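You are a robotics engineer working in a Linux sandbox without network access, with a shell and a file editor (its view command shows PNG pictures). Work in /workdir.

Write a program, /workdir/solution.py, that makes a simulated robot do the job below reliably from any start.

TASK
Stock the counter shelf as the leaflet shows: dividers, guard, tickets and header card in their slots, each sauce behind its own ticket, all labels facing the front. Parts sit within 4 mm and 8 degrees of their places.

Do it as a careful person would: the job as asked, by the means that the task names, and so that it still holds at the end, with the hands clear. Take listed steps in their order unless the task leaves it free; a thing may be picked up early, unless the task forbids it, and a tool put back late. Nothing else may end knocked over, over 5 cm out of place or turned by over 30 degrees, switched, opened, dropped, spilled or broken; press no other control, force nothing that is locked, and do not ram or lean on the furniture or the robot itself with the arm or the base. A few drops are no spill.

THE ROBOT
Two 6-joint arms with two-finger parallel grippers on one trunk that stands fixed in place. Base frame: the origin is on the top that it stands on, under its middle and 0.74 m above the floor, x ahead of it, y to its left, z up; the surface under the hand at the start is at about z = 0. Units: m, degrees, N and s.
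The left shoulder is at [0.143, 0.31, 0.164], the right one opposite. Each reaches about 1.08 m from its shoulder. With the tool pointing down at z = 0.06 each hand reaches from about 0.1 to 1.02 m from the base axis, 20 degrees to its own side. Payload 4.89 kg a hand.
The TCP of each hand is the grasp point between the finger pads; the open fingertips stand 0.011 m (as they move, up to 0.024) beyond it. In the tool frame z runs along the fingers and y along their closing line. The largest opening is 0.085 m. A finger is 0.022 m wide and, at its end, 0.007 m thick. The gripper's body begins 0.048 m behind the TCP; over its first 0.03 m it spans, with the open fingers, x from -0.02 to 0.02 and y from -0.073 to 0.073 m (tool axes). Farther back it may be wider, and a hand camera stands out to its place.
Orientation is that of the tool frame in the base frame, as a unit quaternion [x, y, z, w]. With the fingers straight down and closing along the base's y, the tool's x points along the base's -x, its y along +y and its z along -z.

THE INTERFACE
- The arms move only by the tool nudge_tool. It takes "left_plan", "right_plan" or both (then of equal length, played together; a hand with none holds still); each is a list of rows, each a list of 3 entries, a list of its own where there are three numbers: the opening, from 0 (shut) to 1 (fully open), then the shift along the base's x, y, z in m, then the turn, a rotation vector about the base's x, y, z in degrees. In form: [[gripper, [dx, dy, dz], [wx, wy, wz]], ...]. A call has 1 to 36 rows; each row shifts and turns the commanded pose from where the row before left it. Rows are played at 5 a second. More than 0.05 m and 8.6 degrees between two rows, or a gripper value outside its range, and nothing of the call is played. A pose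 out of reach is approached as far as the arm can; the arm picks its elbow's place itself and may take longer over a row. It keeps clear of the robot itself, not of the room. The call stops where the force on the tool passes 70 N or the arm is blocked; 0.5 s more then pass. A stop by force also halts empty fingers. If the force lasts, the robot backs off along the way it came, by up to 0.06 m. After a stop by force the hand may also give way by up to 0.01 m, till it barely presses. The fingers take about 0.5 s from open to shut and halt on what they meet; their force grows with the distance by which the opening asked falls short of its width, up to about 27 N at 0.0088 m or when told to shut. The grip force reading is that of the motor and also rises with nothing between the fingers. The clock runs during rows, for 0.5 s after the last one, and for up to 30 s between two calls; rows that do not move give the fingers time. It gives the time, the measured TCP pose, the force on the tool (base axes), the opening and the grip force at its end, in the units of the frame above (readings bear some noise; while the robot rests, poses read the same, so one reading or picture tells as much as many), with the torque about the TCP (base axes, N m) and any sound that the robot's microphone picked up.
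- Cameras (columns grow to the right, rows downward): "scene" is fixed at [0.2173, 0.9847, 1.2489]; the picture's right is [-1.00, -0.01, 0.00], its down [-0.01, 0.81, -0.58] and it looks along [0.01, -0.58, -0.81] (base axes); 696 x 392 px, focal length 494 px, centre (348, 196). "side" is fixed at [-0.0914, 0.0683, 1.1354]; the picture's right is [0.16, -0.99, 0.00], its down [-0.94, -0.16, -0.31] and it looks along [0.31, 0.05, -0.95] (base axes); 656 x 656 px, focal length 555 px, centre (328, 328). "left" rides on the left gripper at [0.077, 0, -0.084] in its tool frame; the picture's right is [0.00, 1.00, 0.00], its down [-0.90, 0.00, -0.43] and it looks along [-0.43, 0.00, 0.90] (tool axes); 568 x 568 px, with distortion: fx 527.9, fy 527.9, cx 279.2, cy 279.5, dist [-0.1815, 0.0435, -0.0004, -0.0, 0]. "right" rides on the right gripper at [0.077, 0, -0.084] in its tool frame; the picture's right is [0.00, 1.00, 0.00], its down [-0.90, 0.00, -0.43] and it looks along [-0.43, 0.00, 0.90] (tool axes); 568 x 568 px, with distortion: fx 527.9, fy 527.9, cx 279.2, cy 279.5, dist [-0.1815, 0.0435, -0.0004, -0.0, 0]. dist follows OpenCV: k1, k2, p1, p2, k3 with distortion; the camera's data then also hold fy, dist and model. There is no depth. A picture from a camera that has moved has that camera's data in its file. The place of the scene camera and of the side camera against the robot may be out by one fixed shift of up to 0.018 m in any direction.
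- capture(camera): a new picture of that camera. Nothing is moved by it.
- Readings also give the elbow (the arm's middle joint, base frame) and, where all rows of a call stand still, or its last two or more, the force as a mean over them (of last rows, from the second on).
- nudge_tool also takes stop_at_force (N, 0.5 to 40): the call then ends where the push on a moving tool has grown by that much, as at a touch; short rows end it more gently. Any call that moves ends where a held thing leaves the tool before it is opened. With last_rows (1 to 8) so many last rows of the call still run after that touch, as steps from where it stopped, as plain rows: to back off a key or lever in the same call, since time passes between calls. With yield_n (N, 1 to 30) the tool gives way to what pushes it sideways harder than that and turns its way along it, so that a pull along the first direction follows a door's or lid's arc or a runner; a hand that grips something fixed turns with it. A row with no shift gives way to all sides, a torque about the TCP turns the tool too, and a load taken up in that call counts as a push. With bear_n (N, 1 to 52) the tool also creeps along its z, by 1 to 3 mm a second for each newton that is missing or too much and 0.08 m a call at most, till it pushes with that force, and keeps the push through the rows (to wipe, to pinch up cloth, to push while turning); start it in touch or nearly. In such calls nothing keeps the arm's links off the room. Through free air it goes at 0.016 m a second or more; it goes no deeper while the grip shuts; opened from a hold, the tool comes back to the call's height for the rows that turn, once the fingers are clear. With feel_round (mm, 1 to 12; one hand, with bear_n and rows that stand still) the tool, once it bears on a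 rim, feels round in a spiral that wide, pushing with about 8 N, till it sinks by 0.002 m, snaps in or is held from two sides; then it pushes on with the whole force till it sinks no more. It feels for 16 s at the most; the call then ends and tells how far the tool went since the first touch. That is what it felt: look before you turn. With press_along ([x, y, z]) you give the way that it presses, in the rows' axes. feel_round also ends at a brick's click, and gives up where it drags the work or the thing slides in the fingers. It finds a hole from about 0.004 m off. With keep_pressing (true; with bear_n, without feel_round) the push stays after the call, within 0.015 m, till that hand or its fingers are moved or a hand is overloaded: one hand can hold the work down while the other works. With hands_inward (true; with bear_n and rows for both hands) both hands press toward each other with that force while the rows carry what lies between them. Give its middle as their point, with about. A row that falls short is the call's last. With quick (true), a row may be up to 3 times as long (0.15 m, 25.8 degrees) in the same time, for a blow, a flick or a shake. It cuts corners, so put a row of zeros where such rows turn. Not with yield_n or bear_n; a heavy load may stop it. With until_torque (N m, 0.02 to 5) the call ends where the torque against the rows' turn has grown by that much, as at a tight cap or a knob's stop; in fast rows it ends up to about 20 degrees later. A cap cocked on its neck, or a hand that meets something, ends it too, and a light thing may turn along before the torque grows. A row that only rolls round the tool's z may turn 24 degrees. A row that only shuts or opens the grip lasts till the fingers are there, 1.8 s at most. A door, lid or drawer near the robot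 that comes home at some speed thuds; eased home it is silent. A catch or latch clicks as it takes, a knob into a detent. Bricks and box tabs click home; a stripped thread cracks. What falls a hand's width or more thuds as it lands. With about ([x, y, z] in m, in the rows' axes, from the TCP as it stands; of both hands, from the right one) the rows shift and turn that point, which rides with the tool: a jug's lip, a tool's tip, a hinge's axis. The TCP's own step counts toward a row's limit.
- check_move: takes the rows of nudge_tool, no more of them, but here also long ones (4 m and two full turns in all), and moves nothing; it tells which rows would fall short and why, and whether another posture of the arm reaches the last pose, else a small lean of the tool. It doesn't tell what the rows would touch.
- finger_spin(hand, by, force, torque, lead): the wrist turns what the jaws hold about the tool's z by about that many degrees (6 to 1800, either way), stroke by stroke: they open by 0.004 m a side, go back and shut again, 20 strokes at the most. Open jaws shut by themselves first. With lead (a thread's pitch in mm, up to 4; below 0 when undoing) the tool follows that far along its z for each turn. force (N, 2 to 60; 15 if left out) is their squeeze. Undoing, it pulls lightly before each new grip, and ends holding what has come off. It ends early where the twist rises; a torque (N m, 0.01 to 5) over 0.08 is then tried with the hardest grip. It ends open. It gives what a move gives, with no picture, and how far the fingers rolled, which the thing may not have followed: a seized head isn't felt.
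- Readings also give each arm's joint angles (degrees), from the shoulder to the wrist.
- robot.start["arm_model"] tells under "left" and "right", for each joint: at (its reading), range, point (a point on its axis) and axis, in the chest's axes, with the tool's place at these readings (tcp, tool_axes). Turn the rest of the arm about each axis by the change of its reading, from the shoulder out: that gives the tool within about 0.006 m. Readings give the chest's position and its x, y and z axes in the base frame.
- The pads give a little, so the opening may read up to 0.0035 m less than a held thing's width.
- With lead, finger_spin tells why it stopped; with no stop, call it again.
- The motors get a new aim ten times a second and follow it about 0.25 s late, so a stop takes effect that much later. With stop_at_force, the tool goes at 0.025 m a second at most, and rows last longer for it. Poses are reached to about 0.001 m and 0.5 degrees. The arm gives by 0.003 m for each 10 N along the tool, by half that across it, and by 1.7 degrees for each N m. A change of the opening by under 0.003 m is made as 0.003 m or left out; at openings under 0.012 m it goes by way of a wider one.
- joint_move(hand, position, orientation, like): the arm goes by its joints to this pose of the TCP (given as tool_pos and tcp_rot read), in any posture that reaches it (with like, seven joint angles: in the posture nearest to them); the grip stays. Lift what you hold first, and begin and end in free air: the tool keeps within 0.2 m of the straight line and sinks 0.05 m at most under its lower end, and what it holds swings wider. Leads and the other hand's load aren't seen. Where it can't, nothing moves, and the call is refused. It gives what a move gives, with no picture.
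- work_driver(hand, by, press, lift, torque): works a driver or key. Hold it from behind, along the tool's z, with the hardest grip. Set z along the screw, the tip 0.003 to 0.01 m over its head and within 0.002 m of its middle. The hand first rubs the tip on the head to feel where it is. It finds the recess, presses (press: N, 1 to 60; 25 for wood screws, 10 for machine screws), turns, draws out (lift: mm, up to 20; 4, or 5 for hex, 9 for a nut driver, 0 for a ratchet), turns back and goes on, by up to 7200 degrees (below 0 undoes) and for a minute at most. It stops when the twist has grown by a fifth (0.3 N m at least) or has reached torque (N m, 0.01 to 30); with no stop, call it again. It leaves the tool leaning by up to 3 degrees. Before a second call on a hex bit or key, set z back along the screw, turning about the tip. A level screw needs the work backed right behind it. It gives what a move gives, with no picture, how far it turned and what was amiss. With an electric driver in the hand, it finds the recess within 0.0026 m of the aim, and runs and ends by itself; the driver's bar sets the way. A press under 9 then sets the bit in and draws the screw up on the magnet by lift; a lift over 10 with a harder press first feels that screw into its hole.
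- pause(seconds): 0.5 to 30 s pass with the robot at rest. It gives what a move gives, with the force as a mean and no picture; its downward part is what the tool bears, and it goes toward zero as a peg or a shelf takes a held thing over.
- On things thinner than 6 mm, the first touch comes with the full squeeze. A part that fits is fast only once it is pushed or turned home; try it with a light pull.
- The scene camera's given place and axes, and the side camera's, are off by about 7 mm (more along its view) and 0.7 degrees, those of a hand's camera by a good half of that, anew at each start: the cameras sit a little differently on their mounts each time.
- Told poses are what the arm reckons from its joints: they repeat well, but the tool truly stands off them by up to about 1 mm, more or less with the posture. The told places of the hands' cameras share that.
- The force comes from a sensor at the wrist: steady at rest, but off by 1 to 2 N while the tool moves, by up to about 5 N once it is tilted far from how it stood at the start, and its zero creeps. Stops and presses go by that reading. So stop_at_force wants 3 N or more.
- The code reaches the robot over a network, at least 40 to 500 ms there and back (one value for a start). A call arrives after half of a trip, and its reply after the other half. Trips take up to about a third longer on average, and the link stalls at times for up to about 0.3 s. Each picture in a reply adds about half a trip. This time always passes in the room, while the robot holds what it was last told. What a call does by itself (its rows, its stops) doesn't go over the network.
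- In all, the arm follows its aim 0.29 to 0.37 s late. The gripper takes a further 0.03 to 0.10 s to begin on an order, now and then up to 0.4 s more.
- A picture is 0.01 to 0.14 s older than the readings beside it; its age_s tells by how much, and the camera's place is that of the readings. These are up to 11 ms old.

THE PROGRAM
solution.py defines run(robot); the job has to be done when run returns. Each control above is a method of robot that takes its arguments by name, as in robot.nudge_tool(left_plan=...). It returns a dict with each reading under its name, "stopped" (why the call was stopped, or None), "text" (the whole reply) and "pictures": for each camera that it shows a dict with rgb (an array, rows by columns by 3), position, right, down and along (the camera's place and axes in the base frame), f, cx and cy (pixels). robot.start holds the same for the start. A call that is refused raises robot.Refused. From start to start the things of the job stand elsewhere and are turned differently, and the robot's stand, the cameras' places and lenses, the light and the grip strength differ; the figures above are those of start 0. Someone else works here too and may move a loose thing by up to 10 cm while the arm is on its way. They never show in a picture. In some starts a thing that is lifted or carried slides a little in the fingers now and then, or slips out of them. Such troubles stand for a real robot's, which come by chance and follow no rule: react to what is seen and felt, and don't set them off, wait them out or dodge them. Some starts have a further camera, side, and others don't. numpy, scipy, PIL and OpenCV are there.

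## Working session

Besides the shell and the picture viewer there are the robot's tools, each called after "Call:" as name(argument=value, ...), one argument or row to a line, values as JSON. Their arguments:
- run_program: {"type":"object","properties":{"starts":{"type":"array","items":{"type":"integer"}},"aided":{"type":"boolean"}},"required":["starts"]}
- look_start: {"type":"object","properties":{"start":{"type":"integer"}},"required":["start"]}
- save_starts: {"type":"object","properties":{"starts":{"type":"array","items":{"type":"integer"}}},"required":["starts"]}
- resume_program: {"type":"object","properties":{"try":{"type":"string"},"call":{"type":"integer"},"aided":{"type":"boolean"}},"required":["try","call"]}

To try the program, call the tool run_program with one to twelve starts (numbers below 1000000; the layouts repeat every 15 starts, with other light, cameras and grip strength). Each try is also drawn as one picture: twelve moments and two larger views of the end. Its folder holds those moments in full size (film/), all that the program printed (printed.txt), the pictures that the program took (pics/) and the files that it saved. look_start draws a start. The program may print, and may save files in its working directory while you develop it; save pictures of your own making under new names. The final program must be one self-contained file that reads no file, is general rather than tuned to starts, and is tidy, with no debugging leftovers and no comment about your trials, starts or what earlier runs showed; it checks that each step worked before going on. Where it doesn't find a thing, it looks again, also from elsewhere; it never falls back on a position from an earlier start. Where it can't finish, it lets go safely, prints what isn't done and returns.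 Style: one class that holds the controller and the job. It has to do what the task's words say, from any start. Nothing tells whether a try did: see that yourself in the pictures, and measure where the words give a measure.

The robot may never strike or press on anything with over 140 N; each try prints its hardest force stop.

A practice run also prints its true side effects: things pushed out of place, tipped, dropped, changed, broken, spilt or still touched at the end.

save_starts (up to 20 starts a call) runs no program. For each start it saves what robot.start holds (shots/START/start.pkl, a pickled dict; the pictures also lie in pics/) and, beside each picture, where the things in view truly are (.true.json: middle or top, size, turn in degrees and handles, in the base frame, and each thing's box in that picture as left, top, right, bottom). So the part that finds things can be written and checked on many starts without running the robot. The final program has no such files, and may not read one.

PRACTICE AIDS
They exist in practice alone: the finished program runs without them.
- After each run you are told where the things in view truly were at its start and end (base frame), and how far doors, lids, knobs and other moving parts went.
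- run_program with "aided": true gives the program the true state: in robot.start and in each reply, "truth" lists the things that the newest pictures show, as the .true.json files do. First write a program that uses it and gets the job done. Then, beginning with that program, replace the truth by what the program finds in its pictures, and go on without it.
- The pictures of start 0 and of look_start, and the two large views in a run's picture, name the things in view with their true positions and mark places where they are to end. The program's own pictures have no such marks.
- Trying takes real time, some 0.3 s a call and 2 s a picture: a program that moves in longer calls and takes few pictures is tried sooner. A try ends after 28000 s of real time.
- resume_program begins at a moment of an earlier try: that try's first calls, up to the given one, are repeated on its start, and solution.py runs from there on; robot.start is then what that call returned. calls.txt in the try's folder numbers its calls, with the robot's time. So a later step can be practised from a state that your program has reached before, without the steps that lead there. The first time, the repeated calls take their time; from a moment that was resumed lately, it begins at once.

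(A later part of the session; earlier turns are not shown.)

```bash
cd /workdir; sed -n 56,72p src/30_things.py; cat src/40_vision.py src/45_labels.py
```

```text
                     (-44, 44, 22, 25, (140, 88, 58)), (-60, 60, 7, 17, (150, 110, 58))],
          'sesame': [(0, 360, 7, 48, (65, 125, 95)), (119, 241, 10, 45, (215, 195, 155)), (123, 176, 21, 43, (185, 168, 135)),
                     (189, 230, 27, 40, (135, 125, 105)), (-24, 24, 42, 46, (130, 165, 130)), (-40, 40, 28, 40, (160, 180, 145)),
                     (-46, 46, 21, 25, (110, 150, 120)), (-14, 14, 9, 16, (185, 185, 140)),
                     (52, 67, 7, 48, (100, 125, 90)), (-67, -52, 7, 48, (100, 125, 90))],
          'hot pot': [(0, 360, 7, 65, (220, 200, 160)), (123, 177, 15, 57, (185, 168, 135)), (191, 233, 35, 54, (135, 120, 100)),
                      (-24, 24, 56, 61, (185, 168, 135)), (-40, 40, 40, 49, (160, 147, 118)), (-45, 45, 28, 32, (190, 173, 138)),
                      (-60, 60, 7, 16, (55, 68, 75)), (0, 60, 7, 20, (55, 68, 75)),
                      (-21, 21, 15, 21, (180, 110, 55)), (-14, 14, 10, 15, (180, 110, 55))],
          'oyster': [(0, 360, 49, 99, (210, 190, 145)), (-118, 118, 49, 61, (45, 70, 100)), (123, 176, 55, 93, (180, 165, 128)),
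                     (189, 227, 73, 90, (125, 115, 90)), (-24, 24, 91, 96, (180, 165, 125)), (-29, 29, 76, 88, (130, 122, 108)),
                     (-45, 45, 67, 71, (175, 158, 122)), (-18, 18, 53, 62, (170, 155, 125))]}
# Patches of a ticket (x, z): its yellow ground, its band, and the top and the body of its little picture.
TICKET_PATCHES = [((-26, -12, -11, 26), range(3, 23, 2)), ((-26, -24.5, -23, -21.5, 21.5, 23, 24.5, 26), (29, 31, 33, 35, 37)),
                  ((-21, -19, -17), (18, 19, 20)), ((-21, -19, -17), (8, 9, 10))]
# The colours of the last three on each sauce's ticket, as logarithms against the ground.
TICKET_COLOURS = {'peanut': [(-0.45, -0.77, -0.08), (-0.05, -0.04, 0.73), (-0.42, -0.72, -0.04)],
# ---------------------------------------------------------------- finding things in pictures

PLAN_STEP = 2.5
PLAN_X = np.arange(-100, 750, PLAN_STEP)
PLAN_Y = np.arange(-850, 850, PLAN_STEP)
PROFILE_STEP = 0.5
# The share of a glossy top that keeps its colour under the lamps.
GLARE = {'oyster': 0.6}


def eye_of(view):
    return view.camera @ twist(view.mount)


def to_pixels(view, local):
    """Pixels of points in the camera's frame; points that it can't see land far outside."""
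    flat = local[..., :2] / np.maximum(local[..., 2:], 1.0)
    square = np.minimum(dot(flat, flat), 1.3)[..., None]
    pixels = flat * (1 + view.lens[0] * square + view.lens[1] * square ** 2) * view.focal + view.centre
    return np.clip(np.where(local[..., 2:] > 1, pixels, -1e4), -1e4, 1e4)


def project(view, points):
    return to_pixels(view, apply(invert(eye_of(view)), points))


def pick(image, pixels, mode=cv2.INTER_LINEAR):
    """The image's values at pixels (..., 2); zero outside."""
    flat = pixels.reshape(-1, 2).astype(np.float32)
    padded = np.pad(flat, ((0, -len(flat) % 512 + 512), (0, 0))).reshape(-1, 512, 2)
    values = cv2.remap(image, padded, None, mode).reshape(-1, *image.shape[2:])
    return values[:len(flat)].reshape(pixels.shape[:-1] + image.shape[2:])


def open_pixels(view, spheres):
    """Mask of the pixels that the robot, given as spheres in the base frame, leaves open."""
    mask = np.zeros(view.rgb.shape[:2], np.uint8)
    mask[3:-3, 3:-3] = 1
    local = apply(invert(eye_of(view)), spheres[:, :3])
    rim = np.stack([np.cos(np.arange(14) * np.pi / 7), np.sin(np.arange(14) * np.pi / 7)], -1)
    for centre, radius in zip(local, spheres[:, 3]):
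        if centre[2] > 1.2 * radius + 10:
            across = unit(np.cross(centre, [0.0, 1.0, 0.0]))
            outline = centre + radius * rim @ np.array([across, unit(np.cross(centre, across))])
            cv2.fillConvexPoly(mask, to_pixels(view, outline).astype(np.int32), 0)
    return mask


def covering(view, things):
    """Mask of the pixels that things cover."""
    mask = np.zeros(view.rgb.shape[:2], np.uint8)
    for thing in things:
        for low, high in boxes_of(thing.kind):
            pixels = project(view, apply(thing.pose, list(product(*zip(low, high)))))
            if np.abs(pixels).max() < 5000:
                cv2.fillConvexPoly(mask, cv2.convexHull(pixels.astype(np.int32)), 1)
    return mask


def without(views, things):
    """The views with these things blanked out."""
    return [SimpleNamespace(**{**vars(view), 'open': view.open & (1 - covering(view, things))}) for view in views]


def in_sight(view, points, others, grow=-0.2):
    """Which points of the base frame the view shows, with other things in the way."""
    shown = pick(view.open, project(view, points), cv2.INTER_NEAREST) > 0
    eye = eye_of(view)[:3, 3]
    for other in others:
        back = invert(other.pose)
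        shown[shown] = ~hides(other.kind, apply(back, points[shown]), apply(back, eye), grow)
    return shown


def edge_evidence(view, thing, others, reach, pivot):
    """Edge strength across each visible edge sample of a thing, and how the samples move in
    the picture with a twist of the thing about its pivot and with one of the camera."""
    seen = invert(eye_of(view)) @ thing.pose
    points, ways = edge_samples(thing.kind, invert(seen)[:3, 3])
    shown = in_sight(view, apply(thing.pose, points), [o for o in others if o is not thing])
    points, ways = points[shown], ways[shown] @ seen[:3, :3].T
    local = apply(seen, points)
    pixels = to_pixels(view, local)
    slopes = np.stack([(to_pixels(view, local + 0.01 * axis) - pixels) / 0.01 for axis in np.eye(3)], -1)
    along = unit(np.einsum('nij,nj->ni', slopes, ways))
    across = along[:, ::-1] * [-1, 1]
    pull = np.einsum('ni,nij->nj', across, slopes)
    own = pull @ seen[:3, :3]
    offsets = np.arange(-reach - 2, reach + 2.01, PROFILE_STEP)
    track = pixels[:, None] + offsets[:, None] * across[:, None]
    colour = sum(pick(view.smooth, track + s * along[:, None]) for s in (-1.2, 0, 1.2)) / 3
    change = np.linalg.norm(colour[:, 2:] - colour[:, :-2], axis=2) * pick(view.open, track[:, 1:-1], cv2.INTER_NEAREST)
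    level = cv2.blur(colour.mean(2)[:, 1:-1], (21, 1)) + 25 if len(points) else change
    return SimpleNamespace(
        view=view, thing=thing, offsets=offsets[1:-1], change=change, strength=change / (change + 0.09 * level),
        by_thing=np.c_[own, np.radians(np.cross(points - pivot, own))],
        by_mount=-np.c_[pull, np.radians(np.cross(local, pull))])


def vote(evidence, spread):
    """The twist, of about this spread, that lays most edge samples on edges."""
    moves = np.concatenate([e.by_thing for e in evidence])
    strength = np.concatenate([e.strength for e in evidence]).astype(np.float32)
    if len(moves) < 5:
        return np.zeros(6)
    few = np.arange(0, len(moves), len(moves) // 700 + 1)
    moves, strength = moves[few], strength[few]
    random = np.random.default_rng(0)
    trials = random.normal(size=(2500, 6))
    for blur, scatter in ((3.0, 0.25), (2.0, 0.12), (1.2, 0.05), (0.8, 0.02), (0.6, 0.0)):
        ridge = cv2.GaussianBlur(strength, (0, 1), blur / PROFILE_STEP) - 0.7 * cv2.GaussianBlur(strength, (0, 1), 12)
        index = np.rint(((trials * spread) @ moves.T - evidence[0].offsets[0]) / PROFILE_STEP).astype(int)
        inside = (index >= 0) & (index < strength.shape[1])
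        score = (ridge[np.arange(len(moves)), index * inside] * inside).mean(1) - 0.001 * dot(trials, trials)
        best = trials[np.argsort(-score)[:60]]
        trials = np.r_[best, np.repeat(best, 15, 0) + scatter * random.normal(size=(900, 6))]
    return best[0] * spread


def nearest_edges(evidence, expected, width):
    """Offset and weight of the likeliest edge for each sample."""
    change = evidence.change
    left, middle, right = change[:, :-2], change[:, 1:-1], change[:, 2:]
    peak = (middle >= left) & (middle > right)
    offsets = evidence.offsets[1:-1] + PROFILE_STEP * peak * (right - left) / np.maximum(4 * middle - 2 * (left + right), 1e-6)
    strength = evidence.strength[:, 1:-1] * peak
    best = (strength * np.exp(-0.5 * ((offsets - expected[:, None]) / width) ** 2)).argmax(1)
    rows = np.arange(len(best))
    return offsets[rows, best], np.clip(2.5 * strength[rows, best] - 0.4, 0, 1)


def fit(views, things, others, spread, reach=0, pivot=(0, 0, 0), calibrate=False):
    """Move things until their edges lie on those of the views. Each may twist by about spread
    round its pivot, and is first sought within reach pixels; calibrate frees the cameras' mounts.
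    Gives, for each thing, the number of edge samples in sight and the share of them that match."""
    spread, pivot = np.maximum(np.array(spread, float), 1e-4), np.array(pivot, float)
    mounts = list({id(v.mount): v.mount for v in views}.values()) if calibrate else []
    starts = [thing.pose @ shift(*pivot) for thing in things]
    sigma = np.concatenate([spread] * len(things) + [[3, 3, 3, 0.4, 0.4, 0.4]] * len(mounts))
    for width in ([0] if reach else []) + [2.0, 1.3, 1.0] + [1.0] * 2 * calibrate:
        blocks, result = [], []
        for k, thing in enumerate(things):
            evidence = [edge_evidence(v, thing, others, reach if width == 0 else 5, pivot) for v in views]
            guess = vote(evidence, spread) if width == 0 and not calibrate else np.zeros(6)
            count = matched = 0
            for e in evidence:
                if width == 0 and calibrate:
                    guess = vote([e], np.hypot(spread, [3, 3, 3, 0.2, 0.2, 0.4]))
                offsets, weight = nearest_edges(e, e.by_thing @ guess, width or 1.5)
                rows = np.zeros((len(offsets), len(sigma)))
                rows[:, 6 * k:6 * k + 6] = e.by_thing
                for m, mount in enumerate(mounts, len(things)):
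                    rows[:, 6 * m:6 * m + 6] = e.by_mount * (e.view.mount is mount)
                blocks.append((rows, offsets, weight, offsets - e.by_thing @ guess))
                count, matched = count + len(offsets), matched + (weight * (np.abs(offsets) < 1.2)).sum()
            result.append((count, matched / max(count, 1)))
        rows, offsets, weight, error = (np.concatenate(part) for part in zip(*blocks))
        state = np.concatenate([untwist(invert(s) @ t.pose @ shift(*pivot)) for s, t in zip(starts, things)] + mounts)
        for _ in range(8):
            trust = 0.5 * weight / (1 + (error / (0.5 * (width or 3))) ** 2) ** 2
            step = np.linalg.solve(rows.T @ (rows * trust[:, None]) + np.diag(sigma ** -2),
                                   rows.T @ (trust * offsets) - state / sigma ** 2)
            error = offsets - rows @ step
        for k, thing in enumerate(things):
            thing.pose = thing.pose @ shift(*pivot) @ twist(step[6 * k:6 * k + 6]) @ shift(*-pivot)
        for m, mount in enumerate(mounts, len(things)):
            mount += step[6 * m:6 * m + 6]
    return result


def finger_offset(view):
    """How far to the side of the tool's middle the fingers stand, when they are nearly shut."""
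    y, z = np.meshgrid(np.arange(-15, 15.01, 0.1), np.arange(-6, 21))
    strip = np.log(pick(view.smooth, project(view, apply(view.tool, np.stack([11 + 0 * y, y, z], -1)))).mean(2) + 10)
    slopes = np.tanh(np.diff(strip, axis=1) / 0.04) * np.exp(-0.5 * (y[:, 1:] / 6) ** 2)
    return 0.05 * np.argmin(sum(np.convolve(row, row) for row in slopes)) - 14.95


def plan_layer(views, height):
    """Mean colour and edge direction (as a doubled angle) that the views give for a level plane."""
    x, y = np.meshgrid(PLAN_X, PLAN_Y, indexing='ij')
    points = np.stack([x, y, np.full_like(x, height)], -1)
    total = np.zeros(x.shape + (6,), np.float32)
    for view in views:
        pixels = project(view, points).astype(np.float32)
        away = eye_of(view)[:3, 3] - points
        shown = cv2.erode(cv2.remap(view.open, pixels, None, cv2.INTER_NEAREST), np.ones((5, 5), np.uint8))
        weight = shown * (away[..., 2] ** 2 / dot(away, away)) ** 2
        colour = np.log(cv2.remap(view.smooth, pixels, None, cv2.INTER_LINEAR) / view.white + 0.05)
        dx, dy = cv2.Sobel(colour, -1, 0, 1) / 8, cv2.Sobel(colour, -1, 1, 0) / 8
        scale = dot(dx, dx) + dot(dy, dy) + 0.012
        total += np.dstack([colour, (dot(dy, dy) - dot(dx, dx)) / scale, -2 * dot(dx, dy) / scale,
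                            np.ones_like(x)]) * weight[..., None]
    return total[..., :3] / (total[..., 5:] + 1e-6), total[..., 3:5] / (total[..., 5:] + 0.1)


def level_edges(parts):
    """The nearly level edges that show from above, of (kind, pose) parts, grouped by height."""
    eye = np.array([0, 0, 3000.0])
    samples = []
    for kind, pose in parts:
        points, ways = edge_samples(kind, apply(invert(pose), eye))
        points, ways = apply(pose, points), ways @ pose[:3, :3].T
        samples.append(np.c_[points, np.arctan2(ways[:, 1], ways[:, 0])][np.abs(ways[:, 2]) < 0.55])
    samples = np.concatenate(samples)
    level = np.rint(samples[:, 2] / 14)
    return [samples[level == k] for k in np.unique(level) if (level == k).sum() > 0.03 * len(samples)]


def plan_scores(views, parts, yaws):
    """For each yaw, how well the level edges of the parts fit at each point of the plan."""
    groups = level_edges(parts)
    every = sum(map(len, groups)) // 220 + 1
    pad = 130
    scores = np.zeros((len(yaws), len(PLAN_X), len(PLAN_Y)), np.float32)
    for group in groups:
        field = cv2.GaussianBlur(plan_layer(views, np.median(group[:, 2]))[1], (0, 0), 0.7)
        field = np.pad(np.moveaxis(field, 2, 0), ((0, 0), (pad, pad), (pad, pad)))
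        for score, yaw in zip(scores, yaws):
            cells = np.rint(apply(turn(z=yaw), group[::every, :3]) / PLAN_STEP).astype(int) + pad
            for (i, j, _), angle in zip(cells, 2 * (group[::every, 3] + np.radians(yaw))):
                for channel, weight in zip(field, (np.cos(angle), np.sin(angle))):
                    cv2.scaleAdd(channel[i:i + len(PLAN_X), j:j + len(PLAN_Y)], float(weight), score, score)
    return scores / sum(len(group[::every]) for group in groups)


def plan_disc(middle, radius):
    return np.hypot(PLAN_X[:, None] - middle[0], PLAN_Y - middle[1]) < radius


def plan_peaks(scores, yaws, count, apart):
    """The best few (score, pose) of a plan, at least so far apart."""
    best, peaks = scores.max(0), []
    for _ in range(count):
        i, j = np.unravel_index(best.argmax(), best.shape)
        peaks.append((float(best[i, j]), stand(PLAN_X[i], PLAN_Y[j], yaws[scores[:, i, j].argmax()])))
        cv2.circle(best, (int(j), int(i)), int(apart / PLAN_STEP), -1.0, -1)
    return peaks


def sauce_likeness(kind, colour):
    """How well colours (logarithms, against white) suit the top of a sauce, from 0 to 1."""
    red, blue, light = colour[..., 0] - colour[..., 1], colour[..., 2] - colour[..., 1], colour.mean(-1)
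    limits = {'peanut': [(light + 0.65) / 0.25, (0.2 - np.abs(red)) / 0.08],
              'sesame': [(-red - 0.1) / 0.15],
              'hot pot': [(red - 0.2) / 0.15, (red + 1.3 * blue) / 0.2, (light + 1.9) / 0.3],
              'oyster': [(-1.0 - light) / 0.3, (red + 0.15) / 0.1]}[kind]
    return np.clip(np.min(limits, axis=0), 0, 1)


def jar_peaks(views, kind, count, middle, radius):
    """The likeliest (score, pose) for an upright jar of a kind within a radius of a point and at its level."""
    height = 101 if kind == 'oyster' else size_of(kind)[2]
    colour, field = plan_layer(views, middle[2] + height)
    x, y = np.mgrid[-14:15, -14:15] * PLAN_STEP
    ring = np.exp(-0.5 * ((np.hypot(x, y) - 25.5) / 2.5) ** 2)
    disc = 1.0 * (np.hypot(x, y) < 21)
    angle = 2 * np.arctan2(y, x) + np.pi
    edge = sum(cv2.filter2D(field[..., k], -1, ring * wave(angle) / ring.sum()) for k, wave in enumerate((np.cos, np.sin)))
    inside = cv2.filter2D(sauce_likeness(kind, colour), -1, disc / disc.sum())
    scores = edge * np.minimum(inside / GLARE.get(kind, 1), 1) ** 2 * plan_disc(middle, radius)
    peaks = plan_peaks(scores[None], [0.0], count, 45)
    return [(score, shift(z=middle[2]) @ pose) for score, pose in peaks]
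# ---------------------------------------------------------------- reading labels, tickets and the leaflet

TURNS = np.arange(0, 360, 2.0)


def ring_blur(sigma):
    weights = np.exp(-0.5 * (wrap(TURNS[:, None] - TURNS) / sigma) ** 2)
    return (weights / weights.sum(0)).astype(np.float32)


def height_blur(heights, sigma):
    weights = np.exp(-0.5 * ((heights[:, None] - heights) / sigma) ** 2)
    return (weights / weights.sum(1, keepdims=True)).astype(np.float32)


def tones(colours, floor):
    """Lightness, red against blue and green against both, as logarithms, of colours (3, ...)."""
    return np.tensordot(np.float32([[0.3, 0.59, 0.11], [1, 0, -1], [-0.5, 1, -0.5]]), np.log(colours + floor), 1)


@lru_cache(maxsize=None)
def label_sketch(kind):
    """Heights on a label, and its tones by turn of the jar, tone, height and angle."""
    heights = np.arange(LABELS[kind][0][2] + 2, LABELS[kind][0][3] - 1.5, 1.5)
    sketch = np.zeros((len(heights), len(TURNS), 3), np.float32)
    for begin, end, foot, top, colour in LABELS[kind]:
        sketch[np.ix_((heights > foot) & (heights < top), (TURNS - begin) % 360 <= end - begin)] = colour
    sketch = 0.85 * tones(height_blur(heights, 1.5) @ np.moveaxis(sketch, 2, 0) @ ring_blur(2.5), 16)
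    return heights, np.array([np.roll(sketch, k, 2) for k in range(len(TURNS))])


def label_scores(view, jar, others):
    """How much speaks, in a view, for each further turn of a jar about its axis. Shade and colour cast are allowed for."""
    heights, sketches = label_sketch(jar.kind)
    out = np.c_[np.sin(np.radians(TURNS)), -np.cos(np.radians(TURNS)), 0 * TURNS]
    points = apply(jar.pose, size_of(jar.kind)[0] / 2 * out + heights[:, None, None] * UP)
    way = apply(invert(jar.pose), eye_of(view)[:3, 3]) - apply(invert(jar.pose), points)
    weight = np.clip(4 * (dot(unit(way), out) - 0.12), 0, 1) * np.clip(3 * dot(unit(way[..., :2]), out[:, :2]) - 0.6, 0, 1)
    weight[weight > 0] *= in_sight(view, points[weight > 0], [o for o in others if o is not jar], 1.0)
    weight = (weight * np.minimum(350 / np.linalg.norm(way, axis=-1), 1.3) ** 2).astype(np.float32)
    if not weight.any():
        return np.zeros(len(TURNS))
    seen = np.moveaxis(pick(view.smooth, project(view, points)), 2, 0)
    seen = (seen * weight) @ ring_blur(2.5) / (weight @ ring_blur(2.5) + 1e-6)
    shown = weight.any(0)
    misfit = tones(seen, 0.13 * np.average(seen[1], weights=weight) + 0.1)[..., shown] - sketches[..., shown]
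    weight, down, across = weight[:, shown], height_blur(heights, 8), ring_blur(15)[np.ix_(shown, shown)]
    shade = down @ (misfit[:, 0] * weight) @ across / (down @ weight @ across + 1e-6)
    cast = 0.5 * (misfit[:, 1:] * weight).sum((2, 3), keepdims=True) / weight.sum()
    error = (misfit[:, 0] - shade) ** 2 + 0.2 * ((misfit[:, 1:] - cast) ** 2).sum(1)
    return -0.0225 * (weight * np.log1p(error / 0.0225)).sum((1, 2))


def best_turn(scores):
    """The turn that most speaks for, and its lead over any turn well apart from it."""
    best = scores.argmax()
    left, middle, right = scores[np.arange(best - 1, best + 2) % len(scores)]
    angle = TURNS[best] + (right - left) / max(2 * middle - left - right, 1e-6)
    return wrap(angle), middle - scores[np.abs(wrap(TURNS - angle)) > 25].max()


def colour_at(views, thing, points, others):
    """The middling colour (logarithms, against white) at points of a thing, or None where few of them show."""
    points = apply(thing.pose, points)
    seen = [pick(view.smooth, project(view, points[in_sight(view, points, [o for o in others if o is not thing])])) / view.white
            for view in views]
    seen = np.concatenate([np.zeros((0, 3))] + seen)
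    return np.log(np.median(seen, 0) + 0.04) if len(seen) > len(points) / 6 else None


def ticket_sauce(view, ticket, others):
    """The sauce that a ticket is for, or None where its colours don't tell."""
    ground, *colours = [colour_at([view], ticket, [(x, -0.8, z) for x, z in product(*patch)], others) for patch in TICKET_PATCHES]
    shown = [k for k, colour in enumerate(colours) if colour is not None]
    if ground is None or len(shown) < 2:
        return None
    misfits = sorted((sum(np.sum((colours[k] - ground - known[k]) ** 2) for k in shown), sauce)
                     for sauce, known in TICKET_COLOURS.items())
    return misfits[0][1] if misfits[0][0] < 0.6 * misfits[1][0] else None


def semblance(views, thing, others):
    """How much the colour of a jar's top, or of the foot of a card that lies face up, speaks for its pose: -1 to 1."""
    length, _, height = size_of(thing.kind)
    if thing.kind in JARS:
        colour = colour_at(views, thing, list(product((-4, 0, 4), (-4, 0, 4), [height - 7])), others)
        return 0 if colour is None else 2 * sauce_likeness(thing.kind, colour) - 1
    if thing.kind not in ('ticket', 'header') or thing.pose[2, 1] > -0.5:
        return 0
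    colour = colour_at(views, thing, list(product(length * np.array([-0.47, -0.21, 0.47]), [0], range(3, 12, 2))), others)
    return 0 if colour is None else np.clip(3 * (colour[:2].min() - colour[2] - 0.7), -1, 1)


def lane_order(colours):
    """The sauces whose tops have these colours, or None where another order would suit nearly as well."""
    orders = sorted((sum(map(sauce_likeness, order, colours)), order) for order in permutations(SAUCES))
    return orders[-1][1] if orders[-1][0] > orders[-2][0] + 0.8 else None
```

```bash
cd /workdir; cat src/60_class.py src/62_plan.py src/63_move.py
```

```text
# ---------------------------------------------------------------- the controller and the job

# Room in mm: what a thing in its slot seems to lack, what a hand needs at a grasp, and what it wants on the way.
SEATED, TIGHT, ROOMY = -3.0, 1.5, 22.0


def require(holds, trouble):
    if not holds:
        raise RuntimeError(trouble)


class Stocker:
    def __init__(self, robot):
        self.robot = robot
        self.reply = robot.start
        self.aim = {hand: self.tool(hand) for hand in HANDS}
        self.grip = dict.fromkeys(HANDS, FULL_OPENING)
        self.mount = {hand: np.zeros(6) for hand in HANDS}
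        self.load = dict.fromkeys(HANDS)
        self.last_way = dict.fromkeys(HANDS)
        self.things = []
        self.fixture = {}
        self.rack_home = None
        self.failures = []
        self.stalls = 0
        self.places = places_for(SAUCES)

    @property
    def shelf(self):
        return self.fixture.get('shelf')

    # ---- readings

    def tool(self, hand):
        pose = shift(*1000 * np.array(self.reply[hand + '_tool_pos']))
        pose[:3, :3] = Rotation.from_quat(self.reply[hand + '_tcp_rot']).as_matrix()
        return pose

    def joints(self, hand):
        return np.delete(self.reply[hand + '_joint angles'], 2)

    def opening(self, hand):
        return 1000 * self.reply[hand + '_opening']

    def force(self, hand):
        return np.array(self.reply[hand + '_contact_force'])
    # ---- planning

    def room(self, hand, joints, opening, load=None, skip=(), idle=None, high=False):
        """The least room, in mm, that an arm has in each of some postures (n, 6). load is a thing
        and its grasp, skip are things to ignore, idle is the other arm's posture; with high, it
        counts as little room to be lower than the tallest loose thing, and the load hangs lower."""
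        spare = np.minimum(joints - JOINT_LOW, JOINT_HIGH - joints).min(1)
        valid = spare > -4
        room = np.where(valid, np.maximum(TIGHT + 4 * spare, 0.5), -100)
        if not valid.any():
            return room
        joints, other = joints[valid], OTHER[hand]
        idle = self.joints(other) if idle is None else idle
        tool, held = hand_spheres(round(opening)), np.zeros((0, 4))
        if load:
            held, skip = carry(invert(load[1]), thing_spheres(load[0].kind)), (*skip, load[0])
        elbow, _, across, poses = skeleton(hand, joints)
        spheres = np.concatenate([arm_spheres(hand, joints), carry(poses, np.r_[tool, held])], 1)
        spheres[:, 33 + len(tool):, 2] -= SLIDE * high
        centres, radii = spheres[..., :3], spheres[..., 3]
        gaps = np.minimum(centres[..., 2] - radii, 160)
        if high:
            gaps = np.minimum(gaps, np.maximum(gaps - 115, 3 + gaps / 40))
        if self.shelf:
            gaps = np.minimum(gaps, box_distance(apply(invert(self.shelf.pose), centres), BEYOND) - radii)
        gaps = np.minimum(gaps, 40)
        gaps[:, :13] = 40
        for thing in self.things:
            if not any(thing is skipped for skipped in skip):
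                middle, extent = bounds_of(thing.kind)
                off = centres - apply(thing.pose, middle)
                near = dot(off, off) < (extent + radii + gaps) ** 2
                near[:, :3] = False
                gaps[near] = np.minimum(gaps[near], distance_to(thing, centres[near]) - radii[near])
        gaps[:, 3] *= 8
        gaps[:, 4:33] -= 3
        hanging = skeleton(other, idle)[3]
        fixed = arm_capsules(other, idle) + [(hanging[:3, 3], apply(hanging, [20, 0, -90]), 75)]
        fixed = MAST + fixed[:3] + [(a, b, radius + 12) for a, b, radius in fixed[3:]]
        own = [(a[:, None], b[:, None], radius) for a, b, radius in arm_capsules(hand, joints)]
        for first, (a, b, radius) in [(4, c) for c in fixed] + [(21, c) for c in own[:4]] + [(30, own[4])]:
            apart = segment_distance(centres[:, first:], np.array(a, float), np.array(b, float)) - radius
            apart[:, 33 + len(tool) - first:] += 18 if radius == FOOT else -6
            gaps[:, first:] = np.minimum(gaps[:, first:], 2 * (apart - radii[:, first:]) - 4)
        # An upper arm that leans forward needs more room from the mast than its shape tells.
        flank = 0.15 * SHOULDER[hand] + 0.85 * elbow + 140 * across
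        mast = segment_distance(flank, *np.array(MAST[1][:2], float)) - 130 + np.maximum(30 - joints[:, 1], 0)
        room[valid] = np.min([room[valid], gaps.min(1), np.maximum(2 * mast, 0.5)], 0)
        return room

    def way_up(self, hand, pose, **setting):
        """Postures straight up from a pose, as far as it takes to have room."""
        joints = joints_for(hand, np.array([shift(z=z) @ pose for z in range(0, 260, 12)]))
        room = self.room(hand, joints, high=True, **setting)
        bare = self.room(hand, joints, **{**setting, 'load': None, 'skip': setting['load'][:1]}) if setting['load'] else room
        blocked = (bare < min(bare[0], TIGHT) - 1) | (room < min(room[0], SEATED))
        count = np.argmax(np.r_[False, blocked[1:], True])
        return joints[:np.argmax(np.minimum(room[:count], ROOMY) - 0.02 * np.arange(count)) + 1]

    def detours(self, hand, a, b, **setting):
        """Lists of corner postures from one posture to another: ever higher ones, one with the arm upright, then some aside."""
        for share in (0, 0.12, 0.25, 0.5, 1):
            yield a, raised(a, share), raised(b, share), b
        for share in (0.5, 1):
            top = raised(raised(a, share), share)
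            yield a, top, np.r_[b[0], top[1:]], raised(b, share), b
        for share in (0.5, 1):
            yield a, raised(a, share), np.r_[a[0], PARKED[1:]], np.r_[b[0], PARKED[1:]], raised(b, share), b
        random = np.random.default_rng(0)
        aside = random.normal(size=(150, 6)) * [35, 15, 25, 20, 15, 30]
        aside[:, 3] += aside[:, 1] + aside[:, 2]
        aside[:, 3:5] *= [[1, 0]] if setting['load'] else 1
        corners = a + random.uniform(size=(150, 1)) * (b - a) + aside
        corners = corners[self.room(hand, corners, high=True, **setting) > ROOMY]
        for corner in sorted(corners, key=lambda c: np.abs(c - a)[:3].max() + np.abs(c - b)[:3].max())[:24]:
            yield a, corner, b

    def crossings(self, hand, a, b, **setting):
        """Ways of postures from one to another: the detours that have room, then the least cramped."""
        ends = self.room(hand, np.array([a, b]), high=True, **setting)
        if ends[1] < 0 or ends[0] < (0 if setting['load'] else SEATED):
            return
        cramped = []
        for corners in self.detours(hand, a, b, **setting):
            joints = np.concatenate([joint_line(*pair) for pair in zip(corners, corners[1:])])
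            room = self.room(hand, joints, high=True, **setting)
            gone = np.cumsum(np.abs(np.diff(np.r_[[a], joints], axis=0))[:, :3].max(1))
            lack = (np.minimum(np.minimum(ends[0] + gone, ends[1] + gone[-1] - gone) - 1, ROOMY - 4) - room).max()
            if room.min() > min(ends[0] - 1, TIGHT):
                if lack < 2:
                    yield joints
                elif lack < 14:
                    cramped.append((lack + len(joints) / 20, joints))
        yield from (joints for _, joints in sorted(cramped, key=lambda way: way[0]))

    def routes(self, hand, start, goal, **setting):
        """Ways of postures from one pose to another: straight up, across with room, straight down."""
        up, down = self.way_up(hand, start, **setting), self.way_up(hand, goal, **setting)[::-1]
        return (np.concatenate([up, across, down[1:]]) for across in self.crossings(hand, up[-1], down[0], **setting))

    def parking(self, hand):
        """The upright posture that is turned as far out of the way as the things round the foot allow."""
        swing = joint_line(np.r_[self.joints(hand)[0], PARKED[1:]], PARKED)
        housing = arm_spheres(hand, swing)[:, 3]
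        gaps = np.min([distance_to(thing, housing[:, :3]) - housing[:, 3] for thing in self.things], 0)
        free = np.argmax(np.r_[gaps < min(gaps[0], 1), True])
        return swing[max(free - 1 - 4 * (free < len(swing)), 0)]

    def grasp_room(self, hand, thing, pose, grasps):
        """The room that a hand has with each grasp of a thing at a pose, and just above it."""
        setting = dict(opening=opening_for(thing.kind, *grasps[:1]), skip=(thing,), idle=self.parking(OTHER[hand]))
        joints = joints_for(hand, pose @ grasps)
        room = np.fmin(self.room(hand, joints, **setting), (JOINT_HIGH[5] - np.abs(joints[:, 5])) / 2)
        fits = room > TIGHT
        above = self.room(hand, joints_for(hand, shift(z=50) @ pose @ grasps[fits]), **setting)
        room[fits] = np.minimum(room[fits], above)
        return room

    def carry_way(self, hand, thing, grasp, goal):
        """A way of postures with a thing to above a pose; None unless the robot accepts it and one to the thing."""
        setting = dict(opening=opening_for(thing.kind, grasp), idle=self.parking(OTHER[hand]))
        start, load = thing.pose @ grasp, (thing, grasp)
        onward = next(self.routes(hand, shift(z=LIFT) @ start, hover_over(thing.kind, goal) @ grasp, load=load, **setting), None)
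        if onward is None:
            return None
        room = self.room(hand, onward, load=load, **setting)
        toward = next(self.routes(hand, self.aim[hand], start, load=None, skip=(thing,), **setting), None)
        if toward is None or room.min() < min(room[0], SEATED):
            return None
        self.park(OTHER[hand])
        ways = [toward, np.r_[onward, [joints_for(hand, goal @ grasp)]]]
        return onward if self.accepts(hand, ways, setting['opening']) else None

    def plan_carry(self, thing, goal):
        """The best hand and grasp to take a thing to a pose, or None. Grasps like those that failed are shunned."""
        grasps, costs = grasps_of(thing.kind)
        costs = np.tile(costs, (2, 1))

        def likeness(grasp):
            unlike = ((grasps - grasp)[:, :3] * [1, 1, 1, 0.02]) ** 2
            return np.exp(-4 * unlike.sum((1, 2))) + 0.5 * np.exp(-20 * unlike[..., 2].sum(1))

        for cost, hand in zip(costs, HANDS):
            room = self.grasp_room(hand, thing, goal, grasps)
            fits = room > TIGHT
            room[fits] = np.minimum(room[fits], self.grasp_room(hand, thing, thing.pose, grasps[fits]))
            cost += np.where(room > TIGHT, 30 / np.maximum(room, TIGHT), np.inf)
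            cost += np.linalg.norm((thing.pose[:3, 3] - SHOULDER[hand])[:2]) / 200
            cost += sum(1.5 + 2 * likeness(failed.grasp) for failed in self.failures
                        if failed.thing.name == thing.name and failed.hand == hand)
        for _ in range(min(np.isfinite(costs).sum(), 20)):
            side, best = np.unravel_index(costs.argmin(), costs.shape)
            way = self.carry_way(HANDS[side], thing, grasps[best], goal)
            if way is not None:
                return SimpleNamespace(thing=thing, hand=HANDS[side], grasp=grasps[best], goal=goal, way=way, pinch=None)
            costs[side] += 2 * likeness(grasps[best])
            costs[side, best] = np.inf
        return None

    def meetings(self, giver, thing, pinch, grasp):
        """Poses in free air, the lowest first, in which a thing may pass from a pinch to the other hand's grasp."""
        taker, down = OTHER[giver], unit(pinch[:3, 2] + grasp[:3, 2])
        lean = turn(*unit(np.cross(UP, down)) * np.degrees(np.arccos(-down[2]))) @ shift(*-pinch[:3, 3])
        places = product((200, 280, 360), (560, 440, 320), (0, -150, 150), range(0, 360, 30))
        poses = np.array([stand(x, y, yaw, z) @ lean for z, x, y, yaw in places])
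        near = {giver: joints_for(giver, poses @ pinch), taker: joints_for(taker, poses @ grasp)}
        back = {giver: joints_for(giver, poses @ pinch @ shift(z=-APART)), taker: joints_for(taker, poses @ shift(z=APART) @ grasp)}
        room = [self.room(hand, near[hand], FULL_OPENING, (thing, hold), idle=self.parking(OTHER[hand]), high=True)
                for hand, hold in ((giver, pinch), (taker, grasp))]
        for k in np.flatnonzero(np.min(room, 0) > ROOMY):
            if all(self.room(hand, back[hand][[k]], FULL_OPENING, idle=near[OTHER[hand]][k])[0] > ROOMY for hand in HANDS):
                yield poses[k]

    def plan_hand_over(self, thing, goal):
        """A plan by which one hand pinches a fallen thing up and the other takes it on to a pose, or None."""
        pinches, (grasps, costs), options = pinches_of(thing.kind), grasps_of(thing.kind), []
        for giver, hand in permutations(HANDS):
            room = self.grasp_room(hand, thing, goal, grasps)
            usable, base = grasps[room > TIGHT], (costs + 30 / np.maximum(room, TIGHT))[room > TIGHT]
            for pinch, room in zip(pinches, self.grasp_room(giver, thing, thing.pose, pinches)):
                if room > TIGHT and len(usable):
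                    apart = hands_apart(thing.kind, pinch, usable)
                    cost = np.where(apart > 6, base + 60 / np.maximum(apart, 6), np.inf) + 15 / room
                    cost += 20 * (thing.pose @ pinch)[2, 2] + abs(pinch[0, 3]) / 30 * (thing.kind in PLATES)
                    cost += sum(2 + 3 * np.allclose(failed.pinch, pinch) for failed in self.failures
                                if failed.thing is thing and failed.hand == hand and failed.pinch is not None)
                    options += [(cost.min(), hand, pinch, usable[cost.argmin()])] * bool(np.isfinite(cost.min()))
        fallen = thing.pose
        for _, hand, pinch, grasp in sorted(options, key=lambda option: option[0])[:10]:
            for meeting in islice(self.meetings(OTHER[hand], thing, pinch, grasp), 0, 12, 4):
                thing.pose = meeting
                way = self.carry_way(hand, thing, grasp, goal)
                thing.pose = fallen
                if way is not None and self.carry_way(OTHER[hand], thing, pinch, meeting) is not None:
                    return SimpleNamespace(thing=thing, hand=hand, grasp=grasp, goal=goal, way=way, pinch=pinch, meeting=meeting)
        return None
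    # ---- moving

    def rows(self, hand, poses, opening):
        steps = [step_between(a, b) for a, b in zip([self.aim[hand], *poses], poses)]
        return [[opening / FULL_OPENING, (move / 1000).round(7).tolist(), spin.round(5).tolist()] for move, spin in steps]

    def accepts(self, hand, ways, opening):
        """Whether the robot finds nothing against some ways of postures, one after the other."""
        poses = []
        for way in (paced(hand, way) for way in ways):
            count = min(len(way), 36 // len(ways))
            poses.extend(way[len(way) * np.arange(1, count + 1) // count - 1])
        try:
            return 'short' not in self.robot.check_move(**{hand + '_plan': self.rows(hand, poses, opening)})['text']
        except self.robot.Refused:
            return False

    def play(self, hand, poses, rest=2, **options):
        """Lead a hand through poses, one a row. Tells whether it came through without a stop."""
        rows = self.rows(hand, [*poses] + [poses[-1]] * rest, self.grip[hand])
        self.aim[hand] = poses[-1]
        for first in range(0, len(rows), 36):
            self.reply = self.robot.nudge_tool(**{hand + '_plan': rows[first:first + 36]}, **options)
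            stopped = self.reply['stopped'] or 'out of reach' in self.reply['text']
            if stopped:
                self.aim[hand] = self.tool(hand)
            if self.load[hand]:
                thing, grasp = self.load[hand]
                thing.pose = self.tool(hand) @ invert(grasp)
                if 'left the tool' in self.reply['text'] or not self.holds(hand, thing):
                    self.load[hand] = None
                    raise RuntimeError(f'the {thing.name} has slipped out of the fingers')
            if stopped:
                return False
        return True

    def follow(self, hand, ways):
        """Go along the first of some ways of postures that the robot accepts. Tells whether the hand arrived."""
        joints = next((way for way in islice(ways, 5) if self.accepts(hand, [way], self.grip[hand])), None)
        if joints is None:
            return False
        self.last_way[hand], poses = joints, paced(hand, joints)
        for rest in (poses, poses[-1:], poses[-1:]):
            if not self.play(hand, rest):
                return False
            move, spin = np.linalg.norm(step_between(self.tool(hand), poses[-1]), axis=1)
            if move < 1.8 and spin < 1:
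                return True
        # The hand rests off its aim, as it may after a stop at speed: reckon anew from where it is.
        self.aim[hand] = self.tool(hand)
        return move < 6 and spin < 3

    def posture(self, hand):
        joints = joints_for(hand, self.aim[hand])
        return joints if np.isfinite(joints).all() else self.joints(hand)

    def setting(self, hand):
        return dict(opening=max(self.grip[hand], self.opening(hand)), load=self.load[hand])

    def travel(self, hand, pose):
        return self.follow(hand, self.routes(hand, self.aim[hand], pose, **self.setting(hand)))

    def creep(self, hand, pose, force=5, step=5.0):
        """Go straight to a pose, but stop at a touch. Tells whether the way was free."""
        return self.play(hand, line(self.aim[hand], pose, step, 2), stop_at_force=force)

    def approach(self, hand, pose):
        """Come down to a pose in short steps, each making up for the play in the joints that the last one showed."""
        move, spin = np.zeros(3), np.zeros(3)
        for height in (9, 6, 4, 2, 0):
            wanted = shift(z=height) @ pose
            aim = turn(*spin) @ wanted
            aim[:3, 3] = wanted[:3, 3] + move
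            if not self.creep(hand, aim, 4):
                return False
            short = step_between(self.tool(hand), wanted)
            move, spin = move + short[0] * [1, 1, 0], spin + short[1]
        return True

    def rise(self, hand):
        """Go straight up until the hand is clear of everything."""
        way = self.way_up(hand, self.aim[hand], **self.setting(hand))
        if len(way) > 1:
            self.creep(hand, skeleton(hand, way[-1])[3], 12)

    def set_grip(self, hand, opening):
        if self.grip[hand] != opening:
            self.grip[hand] = opening
            self.play(hand, [self.aim[hand]], rest=4)

    def park(self, hand):
        """Bring an arm out of the way; where no way leads there, it first goes back the way it came."""
        goal, back, setting = self.parking(hand), self.last_way[hand], self.setting(hand)
        for _ in range(2):
            up = self.way_up(hand, self.aim[hand], **setting)
            if np.abs(up[0] - goal).max() < 3 or self.follow(
                    hand, (np.r_[up, across] for across in self.crossings(hand, up[-1], goal, **setting))):
                return
            if back is not None and np.abs(back[-1] - up[0]).max() < 12 and self.room(hand, back, **setting).min() > SEATED:
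                self.follow(hand, [np.r_[up[:1], back[::-1]]])
        raise RuntimeError(f'the {hand} arm cannot get out of the way')
```

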